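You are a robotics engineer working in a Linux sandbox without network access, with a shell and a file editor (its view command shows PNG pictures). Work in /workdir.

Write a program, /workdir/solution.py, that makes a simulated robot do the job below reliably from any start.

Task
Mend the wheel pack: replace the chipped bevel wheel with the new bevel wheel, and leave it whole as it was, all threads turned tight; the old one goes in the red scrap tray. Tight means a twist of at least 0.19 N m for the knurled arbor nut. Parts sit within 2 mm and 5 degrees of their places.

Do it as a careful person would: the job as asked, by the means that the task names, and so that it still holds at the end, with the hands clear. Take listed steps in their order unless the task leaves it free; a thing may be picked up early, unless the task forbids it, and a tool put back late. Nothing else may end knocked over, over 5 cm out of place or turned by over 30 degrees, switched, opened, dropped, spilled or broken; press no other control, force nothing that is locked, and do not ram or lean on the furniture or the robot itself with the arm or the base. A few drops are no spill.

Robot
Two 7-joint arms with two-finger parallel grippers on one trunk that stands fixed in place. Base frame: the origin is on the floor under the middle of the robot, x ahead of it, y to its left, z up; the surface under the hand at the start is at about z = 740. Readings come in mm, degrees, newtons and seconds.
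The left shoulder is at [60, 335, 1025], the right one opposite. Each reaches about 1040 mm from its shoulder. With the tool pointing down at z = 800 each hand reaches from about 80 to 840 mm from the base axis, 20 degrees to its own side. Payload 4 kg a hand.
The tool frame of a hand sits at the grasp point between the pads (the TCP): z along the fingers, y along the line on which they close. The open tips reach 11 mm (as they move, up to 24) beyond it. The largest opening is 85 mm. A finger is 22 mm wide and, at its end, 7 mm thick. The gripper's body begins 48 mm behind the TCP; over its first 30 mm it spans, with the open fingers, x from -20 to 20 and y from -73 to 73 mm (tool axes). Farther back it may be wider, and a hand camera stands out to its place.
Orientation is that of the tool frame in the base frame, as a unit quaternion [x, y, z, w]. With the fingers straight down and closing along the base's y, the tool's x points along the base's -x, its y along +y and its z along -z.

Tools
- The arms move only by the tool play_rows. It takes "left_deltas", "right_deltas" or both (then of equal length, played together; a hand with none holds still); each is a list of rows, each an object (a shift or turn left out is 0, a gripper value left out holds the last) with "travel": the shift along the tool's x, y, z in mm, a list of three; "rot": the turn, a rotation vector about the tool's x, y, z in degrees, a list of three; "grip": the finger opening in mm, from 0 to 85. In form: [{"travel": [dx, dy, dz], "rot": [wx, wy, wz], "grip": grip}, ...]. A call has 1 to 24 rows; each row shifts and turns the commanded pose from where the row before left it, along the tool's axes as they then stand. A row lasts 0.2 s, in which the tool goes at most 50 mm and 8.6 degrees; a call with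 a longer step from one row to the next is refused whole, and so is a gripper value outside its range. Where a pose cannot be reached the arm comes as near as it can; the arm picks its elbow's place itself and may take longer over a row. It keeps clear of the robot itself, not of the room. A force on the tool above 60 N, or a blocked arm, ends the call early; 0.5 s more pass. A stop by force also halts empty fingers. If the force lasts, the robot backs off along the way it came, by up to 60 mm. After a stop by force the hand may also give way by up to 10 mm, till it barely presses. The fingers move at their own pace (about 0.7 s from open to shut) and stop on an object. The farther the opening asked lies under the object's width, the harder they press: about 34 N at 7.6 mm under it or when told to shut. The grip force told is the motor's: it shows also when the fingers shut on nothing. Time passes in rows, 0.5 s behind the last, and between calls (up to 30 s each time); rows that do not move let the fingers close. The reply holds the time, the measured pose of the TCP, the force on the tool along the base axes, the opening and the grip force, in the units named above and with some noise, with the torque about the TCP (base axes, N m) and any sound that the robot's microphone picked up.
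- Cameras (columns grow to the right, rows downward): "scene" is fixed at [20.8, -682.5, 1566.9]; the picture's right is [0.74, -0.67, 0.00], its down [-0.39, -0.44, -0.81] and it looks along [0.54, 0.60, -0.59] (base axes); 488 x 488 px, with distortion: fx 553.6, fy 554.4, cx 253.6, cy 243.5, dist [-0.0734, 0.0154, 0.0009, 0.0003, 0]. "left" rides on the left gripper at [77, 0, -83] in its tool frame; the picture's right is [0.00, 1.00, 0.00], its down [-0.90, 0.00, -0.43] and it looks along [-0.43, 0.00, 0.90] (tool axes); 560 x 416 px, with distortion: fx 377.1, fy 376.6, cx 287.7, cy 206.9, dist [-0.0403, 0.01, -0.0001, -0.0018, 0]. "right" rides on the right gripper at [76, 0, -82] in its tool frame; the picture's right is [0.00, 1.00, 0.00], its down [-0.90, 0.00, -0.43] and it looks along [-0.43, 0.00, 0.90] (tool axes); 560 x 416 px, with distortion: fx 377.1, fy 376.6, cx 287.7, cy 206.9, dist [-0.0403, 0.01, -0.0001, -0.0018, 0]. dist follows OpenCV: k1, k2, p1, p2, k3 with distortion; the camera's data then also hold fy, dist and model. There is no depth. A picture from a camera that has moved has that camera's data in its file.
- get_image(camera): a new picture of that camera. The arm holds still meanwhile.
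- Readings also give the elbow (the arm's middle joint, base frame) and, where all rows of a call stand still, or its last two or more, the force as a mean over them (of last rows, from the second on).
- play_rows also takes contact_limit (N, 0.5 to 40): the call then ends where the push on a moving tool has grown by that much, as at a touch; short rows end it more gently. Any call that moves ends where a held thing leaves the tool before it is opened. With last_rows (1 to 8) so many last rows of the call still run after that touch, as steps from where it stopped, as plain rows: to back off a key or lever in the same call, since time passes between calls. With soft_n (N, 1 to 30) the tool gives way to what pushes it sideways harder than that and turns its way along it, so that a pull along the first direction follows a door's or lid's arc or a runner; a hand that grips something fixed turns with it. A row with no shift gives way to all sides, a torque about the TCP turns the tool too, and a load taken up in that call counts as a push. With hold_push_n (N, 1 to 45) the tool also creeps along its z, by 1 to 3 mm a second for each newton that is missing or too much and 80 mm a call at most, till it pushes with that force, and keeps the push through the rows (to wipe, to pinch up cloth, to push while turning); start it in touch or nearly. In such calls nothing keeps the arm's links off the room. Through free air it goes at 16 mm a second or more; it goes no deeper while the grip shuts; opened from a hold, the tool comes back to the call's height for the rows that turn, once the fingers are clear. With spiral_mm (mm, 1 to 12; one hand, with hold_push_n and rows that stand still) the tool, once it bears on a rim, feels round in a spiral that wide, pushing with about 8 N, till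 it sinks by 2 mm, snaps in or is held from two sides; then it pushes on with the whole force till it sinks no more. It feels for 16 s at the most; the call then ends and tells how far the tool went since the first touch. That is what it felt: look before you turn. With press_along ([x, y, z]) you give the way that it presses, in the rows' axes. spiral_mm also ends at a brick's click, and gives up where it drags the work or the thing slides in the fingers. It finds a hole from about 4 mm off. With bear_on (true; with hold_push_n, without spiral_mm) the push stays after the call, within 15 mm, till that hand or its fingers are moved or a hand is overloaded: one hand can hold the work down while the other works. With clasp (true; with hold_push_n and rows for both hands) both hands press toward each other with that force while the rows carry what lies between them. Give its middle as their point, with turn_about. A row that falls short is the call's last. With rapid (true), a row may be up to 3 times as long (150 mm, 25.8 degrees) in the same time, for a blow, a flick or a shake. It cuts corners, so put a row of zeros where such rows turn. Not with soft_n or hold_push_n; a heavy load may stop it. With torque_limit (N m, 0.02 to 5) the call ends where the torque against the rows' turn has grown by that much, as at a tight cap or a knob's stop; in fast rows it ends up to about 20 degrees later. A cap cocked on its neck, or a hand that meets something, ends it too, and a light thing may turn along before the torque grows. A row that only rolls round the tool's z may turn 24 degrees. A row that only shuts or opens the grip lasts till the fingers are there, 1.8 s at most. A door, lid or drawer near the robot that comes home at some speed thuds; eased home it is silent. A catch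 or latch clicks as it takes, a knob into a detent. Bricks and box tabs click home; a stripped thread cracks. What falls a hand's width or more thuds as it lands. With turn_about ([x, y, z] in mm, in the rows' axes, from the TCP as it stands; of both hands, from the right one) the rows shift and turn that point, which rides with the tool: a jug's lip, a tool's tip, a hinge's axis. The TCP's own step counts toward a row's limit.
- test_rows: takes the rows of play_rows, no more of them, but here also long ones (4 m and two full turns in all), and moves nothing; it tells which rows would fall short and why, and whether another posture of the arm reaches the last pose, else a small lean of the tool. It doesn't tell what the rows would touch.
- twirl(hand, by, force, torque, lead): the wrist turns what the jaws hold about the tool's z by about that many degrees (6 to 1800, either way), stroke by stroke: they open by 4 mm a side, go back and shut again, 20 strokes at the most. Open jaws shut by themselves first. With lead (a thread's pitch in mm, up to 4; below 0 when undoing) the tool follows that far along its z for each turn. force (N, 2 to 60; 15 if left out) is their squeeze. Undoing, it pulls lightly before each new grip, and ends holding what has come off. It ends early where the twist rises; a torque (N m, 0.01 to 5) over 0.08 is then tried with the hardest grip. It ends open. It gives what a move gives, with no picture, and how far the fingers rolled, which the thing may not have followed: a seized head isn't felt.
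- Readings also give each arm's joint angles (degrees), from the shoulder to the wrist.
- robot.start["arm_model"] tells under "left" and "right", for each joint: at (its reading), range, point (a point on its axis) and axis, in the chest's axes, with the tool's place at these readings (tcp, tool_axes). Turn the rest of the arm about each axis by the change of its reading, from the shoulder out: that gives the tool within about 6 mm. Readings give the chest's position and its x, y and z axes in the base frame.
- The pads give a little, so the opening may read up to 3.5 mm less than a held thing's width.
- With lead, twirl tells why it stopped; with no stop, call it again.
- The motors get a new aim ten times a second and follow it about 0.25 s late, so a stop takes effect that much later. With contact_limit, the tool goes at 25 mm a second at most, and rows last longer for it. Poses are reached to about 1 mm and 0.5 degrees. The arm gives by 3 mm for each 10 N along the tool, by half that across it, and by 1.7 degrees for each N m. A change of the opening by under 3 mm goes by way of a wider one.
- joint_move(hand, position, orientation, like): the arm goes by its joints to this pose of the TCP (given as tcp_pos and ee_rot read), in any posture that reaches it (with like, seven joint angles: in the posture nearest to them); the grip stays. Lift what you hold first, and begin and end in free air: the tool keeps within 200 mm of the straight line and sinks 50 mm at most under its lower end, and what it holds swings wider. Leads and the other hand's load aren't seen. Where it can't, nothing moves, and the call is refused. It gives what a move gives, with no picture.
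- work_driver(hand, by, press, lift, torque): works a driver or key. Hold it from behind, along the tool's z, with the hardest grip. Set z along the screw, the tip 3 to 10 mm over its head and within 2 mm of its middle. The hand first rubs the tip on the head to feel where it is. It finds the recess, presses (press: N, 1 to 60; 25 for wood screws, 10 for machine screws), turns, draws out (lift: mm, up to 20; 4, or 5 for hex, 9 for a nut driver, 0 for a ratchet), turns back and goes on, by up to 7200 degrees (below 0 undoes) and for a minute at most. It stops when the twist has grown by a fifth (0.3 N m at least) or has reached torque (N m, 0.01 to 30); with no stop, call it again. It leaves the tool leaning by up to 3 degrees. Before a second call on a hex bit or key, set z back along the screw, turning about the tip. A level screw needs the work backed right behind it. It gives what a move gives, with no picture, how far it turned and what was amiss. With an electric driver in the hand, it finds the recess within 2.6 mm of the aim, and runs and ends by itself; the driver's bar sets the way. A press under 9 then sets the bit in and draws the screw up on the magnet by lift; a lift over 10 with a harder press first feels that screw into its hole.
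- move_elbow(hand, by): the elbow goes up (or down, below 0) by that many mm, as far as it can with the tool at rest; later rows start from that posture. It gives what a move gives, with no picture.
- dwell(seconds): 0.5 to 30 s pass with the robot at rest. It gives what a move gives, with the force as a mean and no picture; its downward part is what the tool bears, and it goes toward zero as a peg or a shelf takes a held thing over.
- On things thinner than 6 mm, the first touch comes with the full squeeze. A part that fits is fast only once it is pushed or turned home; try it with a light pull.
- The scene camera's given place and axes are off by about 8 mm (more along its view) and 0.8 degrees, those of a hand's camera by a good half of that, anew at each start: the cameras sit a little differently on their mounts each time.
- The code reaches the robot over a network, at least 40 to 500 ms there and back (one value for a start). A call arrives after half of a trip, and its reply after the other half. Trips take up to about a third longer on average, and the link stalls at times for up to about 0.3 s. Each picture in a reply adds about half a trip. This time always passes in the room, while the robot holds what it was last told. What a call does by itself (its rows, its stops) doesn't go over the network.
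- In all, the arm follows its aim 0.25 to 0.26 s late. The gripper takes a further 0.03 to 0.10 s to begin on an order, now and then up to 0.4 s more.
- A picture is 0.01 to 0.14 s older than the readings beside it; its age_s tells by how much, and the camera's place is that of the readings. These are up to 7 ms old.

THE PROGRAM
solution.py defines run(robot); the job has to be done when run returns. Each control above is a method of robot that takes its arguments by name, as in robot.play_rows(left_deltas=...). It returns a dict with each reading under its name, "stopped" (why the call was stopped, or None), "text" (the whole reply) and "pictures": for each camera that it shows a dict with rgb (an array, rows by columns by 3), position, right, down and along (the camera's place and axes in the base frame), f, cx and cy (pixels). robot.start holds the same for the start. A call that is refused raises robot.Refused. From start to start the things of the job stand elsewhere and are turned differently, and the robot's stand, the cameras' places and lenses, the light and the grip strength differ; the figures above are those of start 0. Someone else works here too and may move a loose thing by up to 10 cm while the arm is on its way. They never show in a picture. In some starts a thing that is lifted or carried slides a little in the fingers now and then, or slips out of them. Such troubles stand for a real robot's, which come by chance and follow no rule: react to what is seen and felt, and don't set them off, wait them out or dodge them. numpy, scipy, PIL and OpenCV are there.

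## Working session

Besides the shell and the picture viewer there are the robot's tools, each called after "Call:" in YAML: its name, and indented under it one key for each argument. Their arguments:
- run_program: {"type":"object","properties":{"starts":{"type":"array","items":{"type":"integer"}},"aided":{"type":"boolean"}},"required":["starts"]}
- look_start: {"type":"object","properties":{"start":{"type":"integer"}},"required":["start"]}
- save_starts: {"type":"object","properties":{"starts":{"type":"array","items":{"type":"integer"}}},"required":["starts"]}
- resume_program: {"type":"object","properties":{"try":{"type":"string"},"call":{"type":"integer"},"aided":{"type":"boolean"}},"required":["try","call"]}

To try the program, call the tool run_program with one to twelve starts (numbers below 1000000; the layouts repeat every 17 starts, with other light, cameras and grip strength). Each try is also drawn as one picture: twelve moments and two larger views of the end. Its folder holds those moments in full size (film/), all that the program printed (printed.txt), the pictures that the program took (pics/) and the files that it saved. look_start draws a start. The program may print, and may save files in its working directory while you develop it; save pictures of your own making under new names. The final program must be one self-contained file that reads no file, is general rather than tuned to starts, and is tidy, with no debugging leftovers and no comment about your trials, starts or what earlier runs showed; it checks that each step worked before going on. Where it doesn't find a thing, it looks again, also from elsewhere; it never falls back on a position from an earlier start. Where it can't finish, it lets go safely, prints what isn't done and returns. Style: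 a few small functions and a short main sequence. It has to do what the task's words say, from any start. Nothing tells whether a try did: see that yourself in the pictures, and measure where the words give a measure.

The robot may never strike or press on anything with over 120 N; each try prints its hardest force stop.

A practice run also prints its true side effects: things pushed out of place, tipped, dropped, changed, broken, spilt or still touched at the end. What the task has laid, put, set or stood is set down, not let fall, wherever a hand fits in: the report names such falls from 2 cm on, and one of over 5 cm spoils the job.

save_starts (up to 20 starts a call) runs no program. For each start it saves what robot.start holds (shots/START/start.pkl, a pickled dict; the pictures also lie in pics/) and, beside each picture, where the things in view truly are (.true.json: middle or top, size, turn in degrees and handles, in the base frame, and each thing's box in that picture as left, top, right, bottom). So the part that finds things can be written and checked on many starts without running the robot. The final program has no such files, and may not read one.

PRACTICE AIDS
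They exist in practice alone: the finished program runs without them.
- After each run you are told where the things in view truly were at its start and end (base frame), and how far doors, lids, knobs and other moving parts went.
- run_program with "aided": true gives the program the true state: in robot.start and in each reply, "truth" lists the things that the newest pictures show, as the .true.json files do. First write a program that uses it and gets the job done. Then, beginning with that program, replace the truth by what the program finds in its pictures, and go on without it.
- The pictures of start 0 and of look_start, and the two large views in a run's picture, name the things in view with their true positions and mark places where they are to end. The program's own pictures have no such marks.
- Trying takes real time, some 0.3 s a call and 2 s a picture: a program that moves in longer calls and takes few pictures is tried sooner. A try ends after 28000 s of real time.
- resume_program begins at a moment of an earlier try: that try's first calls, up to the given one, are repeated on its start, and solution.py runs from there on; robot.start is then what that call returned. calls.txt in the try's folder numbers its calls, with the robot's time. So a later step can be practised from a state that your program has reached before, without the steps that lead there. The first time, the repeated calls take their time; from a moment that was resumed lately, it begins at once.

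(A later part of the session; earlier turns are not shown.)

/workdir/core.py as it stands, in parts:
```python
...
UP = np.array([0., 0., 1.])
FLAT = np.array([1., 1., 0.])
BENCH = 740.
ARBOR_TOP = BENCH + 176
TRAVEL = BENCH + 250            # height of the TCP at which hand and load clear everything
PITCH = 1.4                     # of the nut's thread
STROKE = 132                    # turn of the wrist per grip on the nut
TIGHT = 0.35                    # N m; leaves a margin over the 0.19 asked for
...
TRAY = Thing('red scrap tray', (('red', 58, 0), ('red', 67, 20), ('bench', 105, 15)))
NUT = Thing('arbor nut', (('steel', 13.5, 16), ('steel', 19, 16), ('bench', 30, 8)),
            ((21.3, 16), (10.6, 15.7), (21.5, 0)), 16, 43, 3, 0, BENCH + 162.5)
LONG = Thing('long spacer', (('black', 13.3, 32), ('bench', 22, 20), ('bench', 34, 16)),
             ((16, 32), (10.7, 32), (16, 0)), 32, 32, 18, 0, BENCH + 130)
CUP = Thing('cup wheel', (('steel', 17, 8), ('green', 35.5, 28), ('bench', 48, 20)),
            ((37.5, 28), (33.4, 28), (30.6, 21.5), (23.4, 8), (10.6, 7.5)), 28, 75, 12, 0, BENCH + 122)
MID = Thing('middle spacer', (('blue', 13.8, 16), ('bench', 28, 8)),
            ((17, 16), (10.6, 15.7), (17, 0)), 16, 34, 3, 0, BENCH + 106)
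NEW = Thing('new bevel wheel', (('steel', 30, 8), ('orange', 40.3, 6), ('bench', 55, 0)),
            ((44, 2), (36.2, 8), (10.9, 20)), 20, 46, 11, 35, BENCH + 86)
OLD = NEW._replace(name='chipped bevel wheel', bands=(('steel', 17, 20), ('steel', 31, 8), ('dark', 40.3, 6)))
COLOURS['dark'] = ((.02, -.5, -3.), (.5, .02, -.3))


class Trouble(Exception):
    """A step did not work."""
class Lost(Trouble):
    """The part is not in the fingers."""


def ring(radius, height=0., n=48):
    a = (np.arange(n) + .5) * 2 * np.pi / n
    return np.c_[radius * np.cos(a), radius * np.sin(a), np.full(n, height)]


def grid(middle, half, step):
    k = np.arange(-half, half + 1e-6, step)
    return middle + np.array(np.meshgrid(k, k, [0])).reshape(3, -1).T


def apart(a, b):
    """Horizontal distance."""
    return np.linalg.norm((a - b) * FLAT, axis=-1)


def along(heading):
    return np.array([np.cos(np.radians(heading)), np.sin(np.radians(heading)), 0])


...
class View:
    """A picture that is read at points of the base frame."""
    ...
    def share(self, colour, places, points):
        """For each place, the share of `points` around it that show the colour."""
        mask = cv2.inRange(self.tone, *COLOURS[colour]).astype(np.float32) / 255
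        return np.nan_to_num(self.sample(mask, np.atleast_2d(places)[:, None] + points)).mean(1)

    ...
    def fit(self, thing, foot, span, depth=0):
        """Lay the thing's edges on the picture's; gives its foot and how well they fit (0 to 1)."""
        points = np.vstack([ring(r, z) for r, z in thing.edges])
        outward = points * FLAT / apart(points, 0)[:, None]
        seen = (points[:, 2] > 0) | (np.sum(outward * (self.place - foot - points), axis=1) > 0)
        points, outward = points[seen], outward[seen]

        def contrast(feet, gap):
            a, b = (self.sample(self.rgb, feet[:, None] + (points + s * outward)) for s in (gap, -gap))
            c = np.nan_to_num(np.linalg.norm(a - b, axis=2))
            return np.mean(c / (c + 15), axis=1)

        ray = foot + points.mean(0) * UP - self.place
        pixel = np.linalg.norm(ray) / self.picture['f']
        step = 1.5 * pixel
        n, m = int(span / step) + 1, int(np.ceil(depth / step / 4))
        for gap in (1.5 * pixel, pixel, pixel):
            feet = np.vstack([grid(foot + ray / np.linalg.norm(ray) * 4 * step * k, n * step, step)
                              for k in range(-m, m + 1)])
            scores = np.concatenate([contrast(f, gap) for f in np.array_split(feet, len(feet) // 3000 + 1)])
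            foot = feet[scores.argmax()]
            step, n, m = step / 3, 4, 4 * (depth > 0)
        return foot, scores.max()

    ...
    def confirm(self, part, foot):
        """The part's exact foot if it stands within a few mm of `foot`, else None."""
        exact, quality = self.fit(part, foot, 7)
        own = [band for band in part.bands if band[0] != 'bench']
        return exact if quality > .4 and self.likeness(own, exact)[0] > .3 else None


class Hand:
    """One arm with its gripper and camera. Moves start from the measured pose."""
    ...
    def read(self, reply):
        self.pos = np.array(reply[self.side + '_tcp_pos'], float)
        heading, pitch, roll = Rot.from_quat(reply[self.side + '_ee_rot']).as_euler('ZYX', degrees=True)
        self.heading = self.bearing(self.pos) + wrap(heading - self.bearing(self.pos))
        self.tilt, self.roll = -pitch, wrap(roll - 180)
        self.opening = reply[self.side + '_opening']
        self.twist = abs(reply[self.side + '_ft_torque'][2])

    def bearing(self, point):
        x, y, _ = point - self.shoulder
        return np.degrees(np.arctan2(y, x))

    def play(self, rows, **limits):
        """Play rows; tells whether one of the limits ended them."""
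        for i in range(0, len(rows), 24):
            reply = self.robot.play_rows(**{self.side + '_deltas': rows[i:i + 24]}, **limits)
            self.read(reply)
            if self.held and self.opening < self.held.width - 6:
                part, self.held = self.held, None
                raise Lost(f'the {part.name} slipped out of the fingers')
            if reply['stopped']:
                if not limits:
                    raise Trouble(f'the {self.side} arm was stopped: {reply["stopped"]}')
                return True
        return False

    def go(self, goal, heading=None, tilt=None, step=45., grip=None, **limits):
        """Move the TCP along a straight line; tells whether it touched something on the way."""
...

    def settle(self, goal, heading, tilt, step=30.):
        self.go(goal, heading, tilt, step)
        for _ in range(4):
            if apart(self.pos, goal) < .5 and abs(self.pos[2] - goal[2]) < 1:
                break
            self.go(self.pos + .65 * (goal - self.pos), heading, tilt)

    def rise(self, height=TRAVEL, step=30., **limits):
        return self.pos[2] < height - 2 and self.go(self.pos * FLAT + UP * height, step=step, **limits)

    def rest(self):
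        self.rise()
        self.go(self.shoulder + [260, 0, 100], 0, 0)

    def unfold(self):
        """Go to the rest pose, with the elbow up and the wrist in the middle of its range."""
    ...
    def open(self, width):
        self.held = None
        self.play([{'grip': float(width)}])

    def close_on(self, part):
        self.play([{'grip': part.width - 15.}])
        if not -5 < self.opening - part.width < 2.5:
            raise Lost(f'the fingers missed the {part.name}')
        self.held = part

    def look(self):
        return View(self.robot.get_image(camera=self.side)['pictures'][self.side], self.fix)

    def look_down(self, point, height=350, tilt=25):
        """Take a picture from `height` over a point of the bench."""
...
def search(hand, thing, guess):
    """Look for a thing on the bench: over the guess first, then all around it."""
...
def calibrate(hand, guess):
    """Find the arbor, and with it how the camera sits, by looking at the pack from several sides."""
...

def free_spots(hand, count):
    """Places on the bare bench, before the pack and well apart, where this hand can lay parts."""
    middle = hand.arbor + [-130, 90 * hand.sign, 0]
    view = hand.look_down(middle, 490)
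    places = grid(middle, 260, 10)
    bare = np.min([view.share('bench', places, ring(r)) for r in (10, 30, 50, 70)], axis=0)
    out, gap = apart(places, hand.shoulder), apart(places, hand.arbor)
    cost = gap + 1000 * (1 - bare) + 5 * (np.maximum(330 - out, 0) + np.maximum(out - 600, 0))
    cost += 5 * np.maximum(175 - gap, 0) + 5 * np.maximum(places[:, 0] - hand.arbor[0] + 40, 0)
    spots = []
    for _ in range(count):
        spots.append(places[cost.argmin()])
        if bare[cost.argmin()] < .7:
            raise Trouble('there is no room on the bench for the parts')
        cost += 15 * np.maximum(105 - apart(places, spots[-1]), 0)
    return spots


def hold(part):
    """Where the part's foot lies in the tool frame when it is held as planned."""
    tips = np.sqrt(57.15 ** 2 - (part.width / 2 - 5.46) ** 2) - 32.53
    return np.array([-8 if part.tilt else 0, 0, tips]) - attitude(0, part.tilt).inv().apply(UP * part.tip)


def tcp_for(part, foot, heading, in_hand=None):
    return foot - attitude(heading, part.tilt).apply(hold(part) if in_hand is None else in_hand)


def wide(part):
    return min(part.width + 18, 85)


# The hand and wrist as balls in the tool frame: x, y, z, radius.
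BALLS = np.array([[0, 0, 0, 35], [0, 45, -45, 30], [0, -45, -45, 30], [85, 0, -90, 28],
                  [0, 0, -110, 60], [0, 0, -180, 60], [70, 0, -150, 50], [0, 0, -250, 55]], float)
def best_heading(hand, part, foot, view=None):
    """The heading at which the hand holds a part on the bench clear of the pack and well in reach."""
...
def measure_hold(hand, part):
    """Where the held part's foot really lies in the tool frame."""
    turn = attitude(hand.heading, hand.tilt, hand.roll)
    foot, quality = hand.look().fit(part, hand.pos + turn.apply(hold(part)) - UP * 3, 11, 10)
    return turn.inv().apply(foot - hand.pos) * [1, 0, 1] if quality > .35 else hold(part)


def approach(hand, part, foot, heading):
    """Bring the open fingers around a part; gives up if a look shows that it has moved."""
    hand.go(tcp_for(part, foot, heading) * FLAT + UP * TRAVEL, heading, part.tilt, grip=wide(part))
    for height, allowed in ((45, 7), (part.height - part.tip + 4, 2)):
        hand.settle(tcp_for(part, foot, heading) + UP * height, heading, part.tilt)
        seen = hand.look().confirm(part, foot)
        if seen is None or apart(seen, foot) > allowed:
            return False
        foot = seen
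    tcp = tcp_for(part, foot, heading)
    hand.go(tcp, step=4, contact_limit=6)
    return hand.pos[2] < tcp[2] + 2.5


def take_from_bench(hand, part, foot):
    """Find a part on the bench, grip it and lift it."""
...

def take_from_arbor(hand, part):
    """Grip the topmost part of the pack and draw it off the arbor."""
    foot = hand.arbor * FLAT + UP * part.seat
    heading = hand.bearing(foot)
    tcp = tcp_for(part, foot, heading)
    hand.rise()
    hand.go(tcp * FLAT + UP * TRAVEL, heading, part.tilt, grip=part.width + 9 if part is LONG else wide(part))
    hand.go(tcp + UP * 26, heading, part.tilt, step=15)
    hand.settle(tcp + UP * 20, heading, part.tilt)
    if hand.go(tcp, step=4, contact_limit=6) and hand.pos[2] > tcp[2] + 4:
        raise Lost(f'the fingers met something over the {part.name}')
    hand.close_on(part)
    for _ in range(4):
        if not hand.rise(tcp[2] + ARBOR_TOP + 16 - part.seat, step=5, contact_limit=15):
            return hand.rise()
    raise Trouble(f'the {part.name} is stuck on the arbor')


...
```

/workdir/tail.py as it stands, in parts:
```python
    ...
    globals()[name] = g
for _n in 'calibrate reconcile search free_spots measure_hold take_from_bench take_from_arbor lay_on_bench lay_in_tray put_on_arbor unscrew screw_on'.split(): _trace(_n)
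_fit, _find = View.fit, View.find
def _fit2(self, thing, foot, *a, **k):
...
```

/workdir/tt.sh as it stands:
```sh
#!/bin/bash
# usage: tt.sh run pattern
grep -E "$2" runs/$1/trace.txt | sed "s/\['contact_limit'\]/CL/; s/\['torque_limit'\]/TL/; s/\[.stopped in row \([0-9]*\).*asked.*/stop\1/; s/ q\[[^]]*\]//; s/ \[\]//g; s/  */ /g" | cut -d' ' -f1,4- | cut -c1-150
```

View /workdir/view/m1.png

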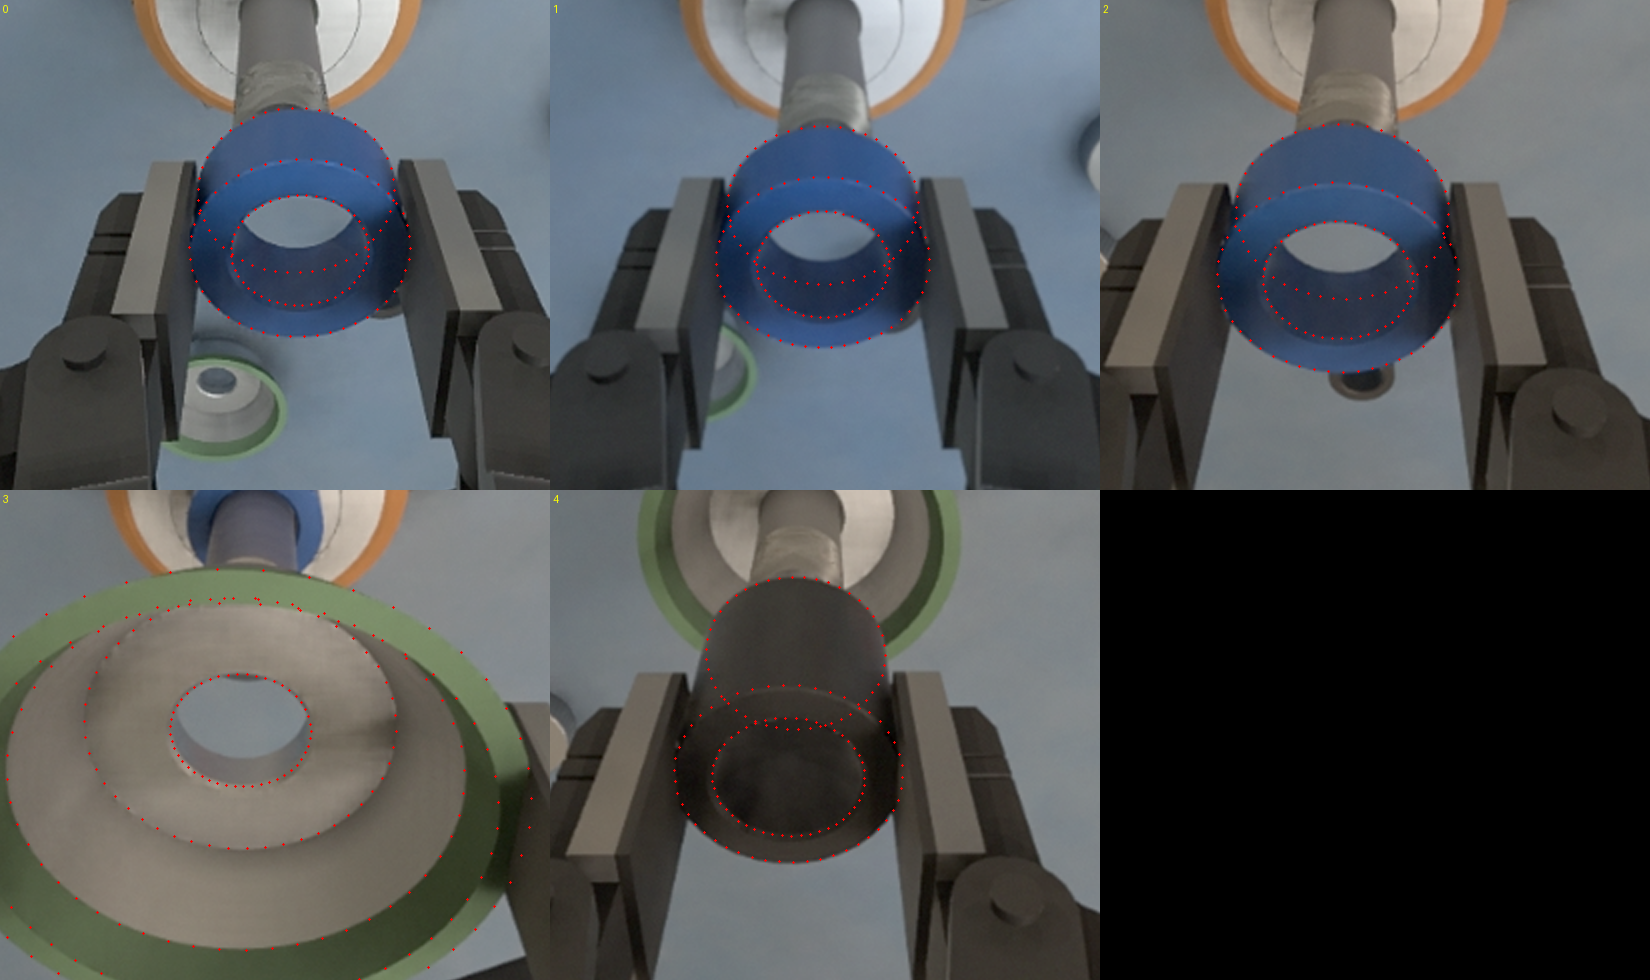

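```bash
cd /workdir && python - <<'EOF'
s = open('core.py').read()
def swap(a, b, new):
    global s
    s = s[:s.index(a)] + new + (s[s.index(b):] if b else '')
s = s.replace("((17, 16), (10.6, 15.7), (17, 0))", "((16.75, 15.8), (10.45, 15.6), (16.75, .3))")
s = s.replace("((16, 32), (10.7, 32), (16, 0))", "((15.85, 31.9), (10.6, 31.8), (15.85, .2))")
s = s.replace("((44, 2), (36.2, 8), (10.9, 20))", "((43.7, 2), (35.9, 8), (10.8, 20))")
s = s.replace("((21.3, 16), (10.6, 15.7), (21.5, 0))", "((21.15, 15.9), (10.5, 15.7), (21.25, .3))")
s = s.replace("(points[:, 2] > 0) |", "(points[:, 2] > 1) |")
s = s.replace("COLOURS['dark'] = ((.02, -.5, -3.), (.5, .02, -.3))\n", "").replace("    'blue':", "    'brown': ((.02, -.5, -3.), (.5, .02, -.3)),\n    'blue':").replace("('dark', 40.3", "('brown', 40.3")
s = s.replace("if self.held and self.opening < self.held.width - 6:", "if self.held and (self.opening < self.held.width - 6 or 'left the tool' in (reply['stopped'] or '')):")
swap("    def settle(", "    def rise(", '''    def settle(self, goal, heading, tilt, within=.5):
        self.go(goal, heading, tilt, step=30)
        for _ in range(4):
            if apart(self.pos, goal) < within and abs(self.pos[2] - goal[2]) < 2 * within:
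                break
            self.go(self.pos + .65 * (goal - self.pos), heading, tilt)

''')
swap("def free_spots(", "def hold(", '''def free_spots(hand):
    """Places on the bare bench, before the pack and well apart, where this hand can lay parts; the best first."""
    middle = hand.arbor + [-130, 90 * hand.sign, 0]
    view = hand.look_down(middle, 490)
    places = grid(middle, 260, 10)
    bare = np.min([view.share('bench', places, ring(r)) for r in (10, 30, 50, 70)], axis=0)
    out, gap = apart(places, hand.shoulder), apart(places, hand.arbor)
    cost = gap + 1000 * (1 - bare) + 5 * (np.maximum(330 - out, 0) + np.maximum(out - 600, 0))
    cost += 5 * np.maximum(175 - gap, 0) + 5 * np.maximum(places[:, 0] - hand.arbor[0] + 40, 0)
    spots = []
    for _ in range(7):
        spots.append(places[cost.argmin()])
        cost += 15 * np.maximum(105 - apart(places, spots[-1]), 0)
    return spots


''')
swap("def wide(", "# The hand and wrist", '''def wide(part):
    """The opening with which the fingers come and go; the long spacer is reached inside the cup wheel."""
    return part.width + 9 if part is LONG else min(part.width + 18, 85)


''')
swap("def take_from_arbor(", None, '''def reach_over(hand, part, foot, heading, grip=None):
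    """Travel, high above everything, till the tool is over the place where it holds a part at `foot`."""
    hand.rise()
    hand.go(tcp_for(part, foot, heading) * FLAT + UP * TRAVEL, heading, part.tilt, step=35, grip=grip)


def on_arbor(hand, height):
    return hand.arbor * FLAT + UP * height


def reach_onto_arbor(hand, part, heading):
    """Bring the open fingers around the topmost part of the pack; gives the TCP's place."""
    tcp = tcp_for(part, on_arbor(hand, part.seat), heading)
    reach_over(hand, part, hand.arbor, heading, wide(part))
    hand.settle(tcp + UP * 22, heading, part.tilt)
    hand.go(tcp, step=4, contact_limit=6)
    if hand.pos[2] > tcp[2] + 4:
        raise Missed(f'the fingers met something over the {part.name}')
    return tcp


def take_from_arbor(hand, part):
    """Grip the topmost part of the pack and draw it off the arbor."""
    if part is NUT:
        return unscrew(hand)
    tcp = reach_onto_arbor(hand, part, hand.bearing(hand.arbor))
    hand.close_on(part)
    for _ in range(4):
        if not hand.rise(tcp[2] + ARBOR_TOP + 16 - part.seat, step=5, contact_limit=15):
            return hand.rise()
    raise Trouble(f'the {part.name} is stuck on the arbor')


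def set_down(hand, part, foot):
    """Lower the held part till it stands, let go and withdraw."""
    tcp = tcp_for(part, foot, hand.heading)
    hand.go(tcp + UP * 45, step=30)
    hand.go(tcp - UP * 8, step=4, contact_limit=4)
    if hand.pos[2] > tcp[2] + 15:
        raise Trouble(f'something is in the way of the {part.name}')
    hand.open(wide(part))
    hand.rise()


def lay_on_bench(hand, part, spots):
    """Set the held part down on the first spot that is seen to be bare, and give that spot."""
    while spots:
        spot = spots.pop(0)
        reach_over(hand, part, spot, best_heading(hand, part, spot))
        if hand.look().share('bench', spot, np.vstack([ring(r) for r in (10, 25, 40)]))[0] > .75:
            set_down(hand, part, spot)
            return spot
    raise Trouble(f'there is no room on the bench for the {part.name}')


def lay_in_tray(hand, part, tray):
    """Set the held wheel down in the tray, once the tray's floor shows around it."""
    for _ in range(4):
        reach_over(hand, part, tray, best_heading(hand, part, tray))
        hand.go(tcp_for(part, tray, hand.heading) + UP * 50, step=30)
        rim = ring(60, 4)
        if hand.look().share('red', tray, rim[rim @ along(hand.heading) > 40])[0] > .8:
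            return set_down(hand, part, tray + UP * 4)
        tray, _ = search(hand, TRAY, tray - along(hand.bearing(tray)) * 150)
    raise Trouble('the tray does not stay in its place')


def thread_on(hand, part, heading):
    """Feed the held part's bore over the arbor's end; gives the TCP's height where it entered."""
    top = on_arbor(hand, ARBOR_TOP)
    reach_over(hand, part, top, heading)
    for ahead, aside in ((0, 0), (0, 0), (2.5, 0), (-2.5, 0), (0, 2), (0, -2), (5, 0), (-5, 0)):
        hand.go(tcp_for(part, top + UP * 20, heading), heading, part.tilt, step=20)
        tcp = tcp_for(part, top, heading, measure_hold(hand, part))
        hand.settle(tcp + UP * 5 + along(heading) * ahead + along(heading + 90) * aside, heading, part.tilt)
        hand.go(hand.pos - UP * 18, step=2, contact_limit=6)
        if hand.pos[2] < tcp[2] - 4.5:
            return tcp[2]
    raise Trouble(f'the {part.name} does not go on the arbor')


def put_on_arbor(hand, part):
    """Slide the held part down the arbor to its seat, let go and withdraw."""
    seated = thread_on(hand, part, hand.bearing(hand.arbor)) - ARBOR_TOP + part.seat
    for limit in (5, 6, 8, 10):
        hand.go(hand.pos * FLAT + UP * (seated - 8), step=5, contact_limit=limit)
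        if hand.pos[2] < seated + 2.5:
            hand.open(wide(part))
            return hand.rise(step=20)
    raise Trouble(f'the {part.name} does not slide down to its seat')


def roll(angle):
    """Rows that turn the tool about its own axis, following the nut's thread."""
    n = int(np.ceil(abs(angle) / 12))
    return [{'rot': [0, 0, angle / n], 'travel': [0, 0, PITCH * angle / 360 / n]}] * n


def regrip_nut(hand, heading, strokes):
    """Take a new grip on the nut where it stands so many strokes above its seat."""
    foot = on_arbor(hand, NUT.seat + np.clip(strokes * PITCH * STROKE / 360, 0, THREAD))
    hand.open(NUT.width + 10)
    hand.settle(tcp_for(NUT, foot, heading), heading, 0, within=1.2)
    hand.close_on(NUT)


def unscrew(hand):
    """Turn the nut, stroke by stroke, until a light pull lifts it off."""
    heading = hand.bearing(hand.arbor) - STROKE / 2
    reach_onto_arbor(hand, NUT, heading)
    for stroke in range(24):
        regrip_nut(hand, heading, stroke)
        hand.play(roll(-STROKE))
        if not hand.go(hand.pos + UP * 12, step=2, contact_limit=6):
            return hand.rise()
    raise Trouble('the nut does not come off')


def screw_on(hand, nut):
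    """Put the held nut on the arbor, run it down, see that it is on its seat and turn it tight."""
    heading = hand.bearing(hand.arbor) + STROKE / 2
    thread_on(hand, nut, heading)
    for stroke in range(24):
        regrip_nut(hand, heading, THREAD / PITCH * 360 / STROKE - stroke)
        if stroke < 2:
            hand.go(hand.pos - UP * 6, step=1, contact_limit=3)
        if hand.play(roll(STROKE), torque_limit=.15):
            seen = hand.look().confirm(nut, on_arbor(hand, nut.seat))
            if seen is None or apart(seen, hand.arbor) > 1.8:
                break
            for _ in range(12):
                hand.play(roll(2) + [{}, {}])
                if hand.twist > TIGHT:
                    hand.open(wide(nut))
                    return hand.rise()
    hand.open(wide(nut))
    raise Lost('the nut does not run down to its seat')


def transfer(hand, part, source, deliver, *args):
    """Fetch a part from the arbor (source None) or the bench and deliver it; go after it if it is lost."""
    for _ in range(6):
        try:
            if not hand.held:
                take_from_arbor(hand, part) if source is None else take_from_bench(hand, part, source)
            return deliver(hand, part, *args)
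        except Lost as loss:
            print(f'{loss}; trying again')
            over_arbor = apart(hand.pos, hand.arbor) < 25 and not isinstance(loss, Missed)
            source = None if over_arbor else hand.pos * FLAT + UP * BENCH
            hand.open(wide(part))
            hand.rise()
    raise Trouble(f'the {part.name} keeps getting lost')


def mend(left, right, to_do):
    for hand in (left, right):
        hand.unfold()
    calibrate(left, np.array([600, 0, BENCH]))
    wheel, _ = search(left, NEW, left.arbor + [-80, 170, 0])
    left.rest()
    calibrate(right, left.arbor)
    tray, _ = search(right, TRAY, right.arbor + [0, -250, 0])
    right.rest()
    near = left if left.arbor[1] > 0 else right
    spots = free_spots(near)
    laid = {part: transfer(near, part, None, lay_on_bench, spots) for part in (NUT, LONG, CUP, MID)}
    near.rest()
    transfer(right, OLD, None, lay_in_tray, tray)
    right.rest()
    to_do.pop(0)
    transfer(left, NEW, wheel, put_on_arbor)
    left.rest()
    to_do.pop(0)
    for part in (MID, CUP, LONG):
        transfer(near, part, laid[part], put_on_arbor)
    transfer(near, NUT, laid[NUT], screw_on)
    near.rest()


def let_go(hand):
    """Leave what the hand holds on the arbor or on the bench, and clear away."""
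    part = hand.held
    try:
        if part and apart(hand.pos, hand.arbor) < 25 and hand.pos[2] < tcp_for(part, UP * ARBOR_TOP, 0)[2] - 4:
            hand.go(tcp_for(part, on_arbor(hand, part.seat), hand.heading), step=4, contact_limit=4)
            hand.open(wide(part))
        elif part:
            spot = free_spots(hand)[0]
            reach_over(hand, part, spot, best_heading(hand, part, spot))
            set_down(hand, part, spot)
        hand.rest()
    except Trouble as trouble:
        print(f'while clearing away, {trouble}')


def run(robot):
    left, right = Hand(robot, 'left'), Hand(robot, 'right')
    to_do = ['chipped wheel into the tray', 'new wheel onto the arbor', 'pack whole and nut tight']
    try:
        mend(left, right, to_do)
        print('The wheel pack is mended.')
    except (Trouble, robot.Refused) as trouble:
        print(f'Stopped: {trouble}. Not done: {", ".join(to_do)}.')
        for hand in (left, right):
            let_go(hand)
''')
s = s.replace('''    """The part is not in the fingers."""
''', '''    """The part has to be fetched again."""


class Missed(Lost):
    """The part was not where the fingers went for it."""
''').replace("raise Lost(f'the fingers missed", "raise Missed(f'the fingers missed")
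s = s.replace("STROKE = 132 ", "THREAD = 6.                     # how far the nut rises before it comes free\nSTROKE = 132 ")
s = s.replace("    hand.go(tcp_for(part, foot, heading) * FLAT + UP * TRAVEL, heading, part.tilt, grip=wide(part))\n    for height", "    reach_over(hand, part, foot, heading, wide(part))\n    for height")
open('core.py', 'w').write(s)
t = open('tail.py').read()
t = t.replace("put_on_arbor unscrew", "put_on_arbor thread_on let_go unscrew")
t = t.replace("_fit, _find =", "_View = View.__init__\ndef _init(self, picture, fix): picture['fix'] = fix; _View(self, picture, fix)\nView.__init__ = _init\n_fit, _find =")
open('tail.py', 'w').write(t)
EOF
cat core.py tail.py > solution.py; python -c "import solution"
```

```text
(no output)
```

Call:
run_program:
  starts: [3,8,10,14,15,19,30,22]
  aided: true

```text
start 3: the program ran to its end; ended at 695 s after 380 calls; force stops 0; side effects: none; picture: runs/014_start3/film.png
truly, at the start (base frame, mm): flute wheel middle [555.0, 78.0, 804.0], turned -90.0 degrees; bevel wheel middle [553.0, 256.0, 750.0], turned -15.0 degrees; middle spacer middle [555.0, 78.0, 854.0], turned -90.0 degrees; cup wheel middle [555.0, 78.0, 876.0], turned -90.0 degrees; long spacer middle [555.0, 78.0, 886.0], turned -90.0 degrees; knurled arbor nut middle [555.0, 78.0, 911.0], turned -90.0 degrees; chipped bevel wheel middle [555.0, 78.0, 836.0], turned -90.0 degrees; red scrap tray inside top [487.0, -191.0, 744.0], turned 51.0 degrees; red scrap tray middle [487.0, -191.0, 754.0], turned -129.0 degrees
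truly, at the end (base frame, mm): flute wheel middle [555.0, 78.0, 804.0], turned -90.0 degrees; bevel wheel middle [555.0, 78.0, 836.0], turned -3.0 degrees; middle spacer middle [555.0, 78.0, 854.0], turned -91.0 degrees; cup wheel middle [555.0, 77.0, 876.0], turned -91.0 degrees; long spacer middle [555.0, 78.0, 886.0], turned -91.0 degrees; knurled arbor nut middle [555.0, 78.0, 911.0], turned -78.0 degrees; chipped bevel wheel middle [490.0, -187.0, 754.0], turned -161.0 degrees; red scrap tray inside top [487.0, -191.0, 744.0], turned 51.0 degrees; red scrap tray middle [487.0, -191.0, 754.0], turned -129.0 degrees

start 8: the program ran to its end; ended at 705 s after 342 calls; force stops 0; side effects: none; picture: runs/014_start8/film.png
truly, at the start (base frame, mm): flute wheel middle [555.0, 78.0, 804.0], turned -90.0 degrees; bevel wheel middle [586.0, 241.0, 750.0], turned -66.0 degrees; middle spacer middle [555.0, 78.0, 854.0], turned -90.0 degrees; cup wheel middle [555.0, 78.0, 876.0], turned -90.0 degrees; long spacer middle [555.0, 78.0, 886.0], turned -90.0 degrees; knurled arbor nut middle [555.0, 78.0, 911.0], turned -90.0 degrees; chipped bevel wheel middle [555.0, 78.0, 836.0], turned -90.0 degrees; red scrap tray inside top [528.0, -176.0, 744.0], turned 87.0 degrees; red scrap tray middle [528.0, -176.0, 754.0], turned -93.0 degrees
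truly, at the end (base frame, mm): flute wheel middle [555.0, 78.0, 804.0], turned -90.0 degrees; bevel wheel middle [555.0, 78.0, 836.0], turned -52.0 degrees; middle spacer middle [555.0, 78.0, 854.0], turned -99.0 degrees; cup wheel middle [555.0, 78.0, 876.0], turned -89.0 degrees; long spacer middle [555.0, 78.0, 886.0], turned 14.0 degrees; knurled arbor nut middle [555.0, 78.0, 911.0], turned -78.0 degrees; chipped bevel wheel middle [527.0, -174.0, 754.0], turned -150.0 degrees; red scrap tray inside top [528.0, -176.0, 744.0], turned 87.0 degrees

start 10: the program ran to its end; ended at 617 s after 363 calls; force stops 0; side effects: none; picture: runs/014_start10/film.png
truly, at the start (base frame, mm): flute wheel middle [605.0, 78.0, 804.0], turned -90.0 degrees; bevel wheel middle [655.0, 292.0, 750.0], turned -24.0 degrees; middle spacer middle [605.0, 78.0, 854.0], turned -90.0 degrees; cup wheel middle [605.0, 78.0, 876.0], turned -90.0 degrees; long spacer middle [605.0, 78.0, 886.0], turned -90.0 degrees; knurled arbor nut middle [605.0, 78.0, 911.0], turned -90.0 degrees; chipped bevel wheel middle [605.0, 78.0, 836.0], turned -90.0 degrees; red scrap tray inside top [590.0, -149.0, 744.0], turned 113.0 degrees; red scrap tray middle [590.0, -149.0, 754.0], turned -67.0 degrees
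truly, at the end (base frame, mm): flute wheel middle [605.0, 78.0, 804.0], turned -90.0 degrees; bevel wheel middle [605.0, 78.0, 836.0], turned -45.0 degrees; middle spacer middle [605.0, 78.0, 854.0], turned -89.0 degrees; cup wheel middle [605.0, 78.0, 876.0], turned -90.0 degrees; long spacer middle [605.0, 78.0, 886.0], turned -90.0 degrees; knurled arbor nut middle [605.0, 78.0, 911.0], turned -86.0 degrees; chipped bevel wheel middle [590.0, -153.0, 754.0], turned -108.0 degrees; red scrap tray inside top [590.0, -149.0, 744.0], turned 113.0 degrees

start 14: the program ran to its end; ended at 587 s after 362 calls; force stops 0; side effects: none; picture: runs/014_start14/film.png
truly, at the start (base frame, mm): flute wheel middle [605.0, 28.0, 804.0], turned -90.0 degrees; bevel wheel middle [580.0, 265.0, 750.0], turned 162.0 degrees; middle spacer middle [605.0, 28.0, 854.0], turned -90.0 degrees; cup wheel middle [605.0, 28.0, 876.0], turned -90.0 degrees; long spacer middle [605.0, 28.0, 886.0], turned -90.0 degrees; knurled arbor nut middle [605.0, 28.0, 911.0], turned -90.0 degrees; chipped bevel wheel middle [605.0, 28.0, 836.0], turned -90.0 degrees; red scrap tray inside top [612.0, -272.0, 744.0], turned 65.0 degrees
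truly, at the end (base frame, mm): flute wheel middle [605.0, 28.0, 804.0], turned -90.0 degrees; bevel wheel middle [605.0, 28.0, 836.0], turned 160.0 degrees; middle spacer middle [605.0, 29.0, 854.0], turned -90.0 degrees; cup wheel middle [605.0, 28.0, 876.0], turned -90.0 degrees; long spacer middle [605.0, 28.0, 886.0], turned -90.0 degrees; knurled arbor nut middle [605.0, 28.0, 911.0], turned -79.0 degrees; chipped bevel wheel middle [613.0, -265.0, 754.0], turned -117.0 degrees; red scrap tray inside top [612.0, -272.0, 744.0], turned 65.0 degrees

start 15: the program ran to its end; ended at 389 s after 214 calls; force stops 0; side effects: none; picture: runs/014_start15/film.png
truly, at the start (base frame, mm): flute wheel middle [555.0, 28.0, 804.0], turned -90.0 degrees; bevel wheel middle [473.0, 167.0, 750.0], turned 123.0 degrees; middle spacer middle [555.0, 28.0, 854.0], turned -90.0 degrees; cup wheel middle [555.0, 28.0, 876.0], turned -90.0 degrees; long spacer middle [555.0, 28.0, 886.0], turned -90.0 degrees; knurled arbor nut middle [555.0, 28.0, 911.0], turned -90.0 degrees; chipped bevel wheel middle [555.0, 28.0, 836.0], turned -90.0 degrees; red scrap tray inside top [504.0, -246.0, 744.0], turned 85.0 degrees; red scrap tray middle [504.0, -246.0, 754.0], turned -95.0 degrees
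truly, at the end (base frame, mm): flute wheel middle [555.0, 28.0, 804.0], turned -90.0 degrees; bevel wheel middle [555.0, 28.0, 836.0], turned 164.0 degrees; middle spacer middle [516.0, 200.0, 748.0], turned 5.0 degrees; cup wheel middle [355.0, 177.0, 754.0], turned -86.0 degrees; long spacer middle [384.0, 68.0, 756.0], turned 152.0 degrees; knurled arbor nut middle [405.0, -62.0, 748.0], turned 142.0 degrees; chipped bevel wheel middle [506.0, -243.0, 754.0], turned -165.0 degrees; red scrap tray inside top [504.0, -246.0, 744.0], turned 85.0 degrees; red scrap tray middle [504.0, -246.0, 754.0], turned -95.0 degrees

start 19: the program ran to its end; ended at 398 s after 194 calls; force stops 0; side effects: none; picture: runs/014_start19/film.png
truly, at the start (base frame, mm): flute wheel middle [555.0, 78.0, 804.0], turned -90.0 degrees; bevel wheel middle [632.0, 208.0, 750.0], turned -174.0 degrees; middle spacer middle [555.0, 78.0, 854.0], turned -90.0 degrees; cup wheel middle [555.0, 78.0, 876.0], turned -90.0 degrees; long spacer middle [555.0, 78.0, 886.0], turned -90.0 degrees; knurled arbor nut middle [555.0, 78.0, 911.0], turned -90.0 degrees; chipped bevel wheel middle [555.0, 78.0, 836.0], turned -90.0 degrees; red scrap tray inside top [485.0, -112.0, 744.0], turned 99.0 degrees; red scrap tray middle [485.0, -112.0, 754.0], turned -81.0 degrees
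truly, at the end (base frame, mm): bevel wheel middle [632.0, 208.0, 750.0], turned -174.0 degrees; long spacer middle [443.0, 244.0, 756.0], turned -109.0 degrees; knurled arbor nut middle [384.0, 38.0, 748.0], turned 127.0 degrees

start 30: the program ran to its end; ended at 557 s after 321 calls; force stops 0; side effects: none; picture: runs/014_start30/film.png
truly, at the start (base frame, mm): flute wheel middle [555.0, 28.0, 804.0], turned -90.0 degrees; bevel wheel middle [511.0, 180.0, 750.0], turned -106.0 degrees; middle spacer middle [555.0, 28.0, 854.0], turned -90.0 degrees; cup wheel middle [555.0, 28.0, 876.0], turned -90.0 degrees; long spacer middle [555.0, 28.0, 886.0], turned -90.0 degrees; knurled arbor nut middle [555.0, 28.0, 911.0], turned -90.0 degrees; chipped bevel wheel middle [555.0, 28.0, 836.0], turned -90.0 degrees; red scrap tray inside top [477.0, -182.0, 744.0], turned 103.0 degrees; red scrap tray middle [477.0, -182.0, 754.0], turned -77.0 degrees
truly, at the end (base frame, mm): flute wheel middle [555.0, 28.0, 804.0], turned -90.0 degrees; bevel wheel middle [555.0, 28.0, 836.0], turned -82.0 degrees; long spacer middle [365.0, -25.0, 756.0], turned -115.0 degrees; knurled arbor nut middle [406.0, 119.0, 748.0], turned 85.0 degrees; chipped bevel wheel middle [477.0, -184.0, 754.0], turned -159.0 degrees; red scrap tray inside top [477.0, -182.0, 744.0], turned 103.0 degrees; red scrap tray middle [477.0, -182.0, 754.0], turned -77.0 degrees

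start 22: the program ran to its end; ended at 1894 s after 966 calls; force stops 0; side effects: none; picture: runs/014_start22/film.png
truly, at the start (base frame, mm): flute wheel middle [655.0, -122.0, 804.0], turned -90.0 degrees; bevel wheel middle [583.0, 208.0, 750.0], turned -73.0 degrees; middle spacer middle [655.0, -122.0, 854.0], turned -90.0 degrees; cup wheel middle [655.0, -122.0, 876.0], turned -90.0 degrees; long spacer middle [655.0, -122.0, 886.0], turned -90.0 degrees; knurled arbor nut middle [655.0, -122.0, 911.0], turned -90.0 degrees; chipped bevel wheel middle [655.0, -122.0, 836.0], turned -90.0 degrees; red scrap tray inside top [650.0, -354.0, 744.0], turned 65.0 degrees
truly, at the end (base frame, mm): flute wheel middle [655.0, -122.0, 804.0], turned -90.0 degrees; short spacer middle [655.0, -121.0, 820.0], turned -90.0 degrees; bevel wheel middle [655.0, -122.0, 836.0], turned -96.0 degrees; middle spacer middle [655.0, -122.0, 854.0], turned -101.0 degrees; cup wheel middle [655.0, -122.0, 876.0], turned -89.0 degrees; long spacer middle [655.0, -121.0, 886.0], turned -83.0 degrees; knurled arbor nut middle [655.0, -122.0, 911.0], turned 55.0 degrees; chipped bevel wheel middle [652.0, -354.0, 754.0], turned -111.0 degrees; red scrap tray inside top [650.0, -354.0, 744.0], turned 65.0 degrees
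```

```bash
cd /workdir; cat > sm.sh <<'EOF'
#!/bin/bash
# usage: sm.sh runprefix [pattern]
for d in runs/$1_*; do echo "== $d"; grep -E "${2:-raised|!!|Stopped|trying again|mended|Traceback|Error|clearing}" $d/printed.txt | sed 's/ *$//' | cut -c1-${3:-170} | uniq | head -${4:-14}; done
EOF
chmod +x sm.sh; ./sm.sh 014
```

```text
== runs/014_start10
The wheel pack is mended.
== runs/014_start14
The wheel pack is mended.
== runs/014_start15
372 !! ['thread_on:middle'] ['left hand out of reach, approached as far as the arm can: row 7 (row 7: joint 1 at its end (1 is at the shoulder); short by 7.0 mm']
372 raised in thread_on:middle Trouble('the left hand does not reach [555.  28. 990.]')
372 raised in put_on_arbor:middle Trouble('the left hand does not reach [555.  28. 990.]')
Stopped: the left hand does not reach [555.  28. 990.]. Not done: pack whole and nut tight.
== runs/014_start19
238 !! ['lay_on_bench:arbor'] ['stopped in row 10 (left hand): the held thing left the tool; the commanded pose is now the measured one']
238 raised in lay_on_bench:arbor Lost('the arbor nut slipped out of the fingers')
the arbor nut slipped out of the fingers; trying again
309 !! ['lay_on_bench:long'] ['heard: thud']
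309 raised in lay_on_bench:long Lost('the long spacer slipped out of the fingers')
the long spacer slipped out of the fingers; trying again
392 raised in take_from_bench:long Trouble('the long spacer could not be gripped')
Stopped: the long spacer could not be gripped. Not done: chipped wheel into the tray, new wheel onto the arbor, pack whole and nut tight.
== runs/014_start22
655 raised in screw_on:arbor Lost('the nut does not run down to its seat')
the nut does not run down to its seat; trying again
904 raised in screw_on:arbor Lost('the nut does not run down to its seat')
the nut does not run down to its seat; trying again
1146 raised in screw_on:arbor Lost('the nut does not run down to its seat')
the nut does not run down to its seat; trying again
1392 raised in screw_on:arbor Lost('the nut does not run down to its seat')
the nut does not run down to its seat; trying again
1641 raised in screw_on:arbor Lost('the nut does not run down to its seat')
the nut does not run down to its seat; trying again
1888 raised in screw_on:arbor Lost('the nut does not run down to its seat')
the nut does not run down to its seat; trying again
Stopped: the arbor nut keeps getting lost. Not done: pack whole and nut tight.
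== runs/014_start3
The wheel pack is mended.
== runs/014_start30
360 !! ['take_from_bench:new'] ['stopped in row 8 (left hand): the held thing left the tool; the commanded pose is now the measured one']
360 raised in take_from_bench:new Lost('the new bevel wheel slipped out of the fingers')
the new bevel wheel slipped out of the fingers; trying again
495 !! ['take_from_bench:long'] ['stopped in row 7 (left hand): the held thing left the tool; the commanded pose is now the measured one']
495 raised in take_from_bench:long Lost('the long spacer slipped out of the fingers')
the long spacer slipped out of the fingers; trying again
551 raised in take_from_bench:long Trouble('the long spacer could not be gripped')
Stopped: the long spacer could not be gripped. Not done: pack whole and nut tight.
== runs/014_start8
The wheel pack is mended.
```

```bash
cd /workdir && ./tt.sh 014_start19 "lay_on_bench" | cut -c1-110; ./tt.sh 014_start19 "take_from_arbor:long" | tail -3;  ./tt.sh 014_start30 "take_from_bench:(new|long) " | grep -B2 "left the" | cut -c1-110; grep -h "hold " runs/014_*/printed.txt | grep -v fit | awk '{$1="";print}' | sort | cut -c1-90; grep "fit.*screw_on" runs/014_*/printed.txt | cut -c9-150; grep "middle" runs/014_start15/trace.txt | tail -16 | cut -d' ' -f1,3- | sed 's/F\[.*q\[/q[/' | cut -c1-110
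```

```text
99 l [405.4 166.3 990. ] F[ 1.1 0.2 -0.7] Tz 0.01 o43.0
101 l [405.7 168.5 811.1] F[-0.5 1. -1.4] Tz -0.03 o43.0
102 l [404.9 167. 781. ] F[0.6 0.2 0. ] Tz 0.01 o28.0 CL ['stopped in row 10 (left hand): the held thing left 
122 l [389.7 55.5 990.1] F[ 0.2 0.5 -1.5] Tz -0.01 o42.5
123 l [386.3 37.4 989.2] F[-0.3 -0.6 -1.3] Tz -0.02 o42.5
125 l [385.7 36.4 811.1] F[ 0.3 -0.8 -1.4] Tz 0.02 o42.5
126 l [384.5 38.5 766. ] F[-1. -0.4 0.1] Tz 0.0 o42.5 CL stop14
127 l [384.6 38.5 766. ] F[-0.4 -0.5 -0.4] Tz -0.03 o60.9
128 l [384.7 38.6 990.9] F[0.1 0.8 0.1] Tz 0.03 o60.9
137 l [485.2 237.6 989.1] F[0.6 0.2 0.4] Tz -0.02 o16.5 ['heard: thud']
134 l [555.8 77.2 912.1] F[-0.4 0. -0.7] Tz 0.01 o32.0
135 l [555.8 78.1 972.4] F[-0.8 -0.4 0.1] Tz -0.02 o32.0 CL
136 l [555.2 78. 990. ] F[ 0.2 0. -0.9] Tz 0.01 o32.0
178 l [507.5 184.7 773.9] F[-0.8 -0.6 0.3] Tz 0.0 o64.4 CL
179 l [507.5 184.8 774.1] F[-0.9 0.2 1. ] Tz -0.02 o45.3
180 l [506.9 182.9 939.4] F[-1.3 -1.1 0.2] Tz 0.04 o31.1 ['stopped in row 8 (left hand): the held thing left t
--
272 l [394.8 -42.2 781.9] F[-0.7 0.3 1. ] Tz -0.02 o41.2 CL
273 l [394.9 -42.2 782.2] F[-0.3 0.1 1.6] Tz -0.04 o32.0
274 l [394.2 -41.9 942. ] F[0.2 0.3 1.1] Tz 0.01 o17.3 ['stopped in row 7 (left hand): the held thing left the
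 hold arbor nut [ 0.4 0. -1.1] true [-0.1 -0.4 0.3] 0
 hold arbor nut [ 0.5 0. -0.9] true [0.7 0.3 0.3] 0
 hold arbor nut [ 0.9 0. -1.1] true [0.3 0.4 0.4] 1
 hold arbor nut [ 1.4 0. -0.4] true [ 0.6 -0.2 0.5] 0
 hold arbor nut [ 1.7 0. -1.6] true [ 0.8 -0.2 -0.3] 0
 hold arbor nut [-0. 0. -0.1] true [-0.7 0.4 0.4] 0
 hold arbor nut [-0.6 0. -0.1] true [-1. -0.3 0.6] 1
 hold arbor nut [-0.6 0. -0.2] true [-1.2 -0.2 0.5] 0
 hold arbor nut [-0.6 0. -0.6] true [-0.9 -0.1 0.5] 0
 hold arbor nut [-0.8 0. 0.1] true [-1.1 -0. 0.7] 0
 hold cup wheel [-0.3 0. 1.4] true [-0.1 0.3 1.6] 0
 hold cup wheel [-0.5 0. -0.3] true [-1. 0.5 0.1] 0
 hold cup wheel [-0.5 0. 0.4] true [-0.6 -0.3 0. ] 0
 hold cup wheel [-1.1 0. 1. ] true [-1.4 -1.4 5.3] 5
 hold cup wheel [0.2 0. 2.7] true [ 0.7 -0.5 2.2] 0
 hold cup wheel [0.8 0. 1. ] true [0.8 0.4 1. ] 0
 hold long spacer [-0.2 0. 1.9] true [0.1 0.5 0.9] 1
 hold long spacer [-1. 0. 0.7] true [-0.5 0.5 0.2] 0
 hold long spacer [-1.7 0. 0.3] true [-1.4 0.2 -0.6] 0
 hold long spacer [-1.7 0. 2.1] true [-1.8 0.2 1.4] 0
 hold long spacer [-1.9 0. 0.2] true [-1.1 0.4 -0.3] 0
 hold middle spacer [ 0.1 0. -2. ] true [ 0.3 -0.3 -0.5] 1
 hold middle spacer [ 0.4 0. -0.1] true [-0.4 -0.3 0.2] 0
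 hold middle spacer [ 0.9 0. -0.2] true [ 1. -0.4 0.2] 1
 hold middle spacer [-0.1 0. 0.4] true [-0.4 -1.5 0.4] 0
 hold middle spacer [-0.3 0. -0.3] true [-0.9 -0.2 0.1] 0
 hold middle spacer [-0.7 0. -0.1] true [-1. 0.2 -0.5] 0
 hold new bevel wheel [ 0.4 0. -0.3] true [0. 0.7 0.6] 1
 hold new bevel wheel [-0.2 0. -1.1] true [-0.1 -0. -0.9] 0
 hold new bevel wheel [-0.3 0. -0.4] true [-0.5 0.4 -0. ] 0
 hold new bevel wheel [-0.7 0. -0.1] true [-1. 0.9 0.1] 0
 hold new bevel wheel [-0.8 0. -1. ] true [-1.3 -0.8 0.2] 0
 hold new bevel wheel [-0.8 0. 0.6] true [-0.9 0.7 0.6] 0
 hold new bevel wheel [-1. 0. -0.3] true [-1.7 -0.1 0. ] 0
 hold new bevel wheel [0. 0. 0.3] true [0.3 0.4 0.9] 0
_start10/printed.txt:605   fit 355 ['screw_on:arbor'] arbor nut [605.4  77.9 902.5] q 0.61 moved [ 0.6 -0.   0. ] err [ 0.4 -0.1 -0.5]
_start14/printed.txt:568   fit 347 ['screw_on:arbor'] arbor nut [604.8  27.5 902.5] q 0.55 moved [-0.1 -0.4  0. ] err [-0.2 -0.5 -0.5]
_start22/printed.txt:653   fit 355 ['screw_on:arbor'] arbor nut [ 654.2 -122.2  902.5] q 0.52 moved [-0.6 -0.1  0. ] err [-0.8 -0.2 -0.5]
_start22/printed.txt:903   fit 479 ['screw_on:arbor'] arbor nut [ 654.3 -121.9  902.5] q 0.5 moved [-0.5  0.2  0. ] err [-0.7  0.1 -0.5]
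_start22/printed.txt:1144   fit 595 ['screw_on:arbor'] arbor nut [ 654.5 -122.4  902.5] q 0.54 moved [-0.3 -0.4  0. ] err [-0.5 -0.4 -0.5]
_start22/printed.txt:1391   fit 715 ['screw_on:arbor'] arbor nut [ 654.9 -121.9  902.5] q 0.5 moved [0.2 0.2 0. ] err [-0.1  0.1 -0.5]
_start22/printed.txt:1640   fit 840 ['screw_on:arbor'] arbor nut [ 654.8 -122.2  902.5] q 0.51 moved [ 0.  -0.2  0. ] err [-0.2 -0.2 -0.5]
_start22/printed.txt:1886   fit 961 ['screw_on:arbor'] arbor nut [ 654.6 -122.3  902.5] q 0.52 moved [-0.2 -0.3  0. ] err [-0.4 -0.3 -0.5]
_start3/printed.txt:656   fit 355 ['screw_on:arbor'] arbor nut [555.1  78.3 902.5] q 0.59 moved [ 0.  -0.1  0. ] err [ 0.1  0.3 -0.5]
_start3/printed.txt:682   fit 372 ['screw_on:arbor'] arbor nut [555.4  78.2 902.5] q 0.8 moved [ 0.3 -0.1  0. ] err [ 0.4  0.2 -0.5]
_start8/printed.txt:687   fit 332 ['screw_on:arbor'] arbor nut [554.5  77.6 902.5] q 0.57 moved [-0.4  0.4  0. ] err [-0.5 -0.4 -0.5]
147 lay_on_bench:middle l [514.7 279.2 766.7] q[ 18  43  18 104 -22  36  21] [] []
148 lay_on_bench:middle l [515.4 277.7 990.5] q[ 24  24  26  89 -11  70  12] [] []
189 take_from_bench:middle/search:middle l [482.2 286.6 981.3] q[115 -18  97 121  37  37 -33] [] []
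191 take_from_bench:middle l [482.  286.1 989.4] q[113 -18  94 121  36  38 -32] [] []
192 take_from_bench:middle l [515.5 278.2 989.5] q[145 -36 114  89  34  77 -28] [] []
193 take_from_bench:middle l [518.1 279.1 811. ] q[151 -49 127 103  49  54 -40] [] []
194 take_from_bench:middle l [516.1 278.6 811. ] q[151 -49 127 104  49  54 -40] [] []
196 take_from_bench:middle l [516.3 276.9 781.5] q[153 -52 129 104  52  50 -42] [] []
197 take_from_bench:middle l [515.3 278.8 784.1] q[152 -52 129 105  52  50 -42] [] []
198 take_from_bench:middle l [515.3 278.8 784. ] q[153 -52 129 105  52  51 -42] [] []
199 take_from_bench:middle l [515.3 278.8 784.2] q[152 -52 129 105  52  51 -42] [] []
200 take_from_bench:middle l [515.2 277.8 784.1] q[152 -52 129 105  52  50 -42] [] []
202 take_from_bench:middle l [514.2 278.5 766.2] q[153 -54 130 105  54  48 -43] ['contact_limit'] []
203 take_from_bench:middle l [514.2 278.7 766.5] q[153 -53 130 105  54  48 -43] [] []
204 take_from_bench:middle l [513.4 276.9 990.5] q[144 -36 113  90  34  77 -28] [] []
205 put_on_arbor:middle/thread_on:middle l [549.8  66.9 989.8] q[175 -58  95  67  59  98 -35] [] ['left hand o
```

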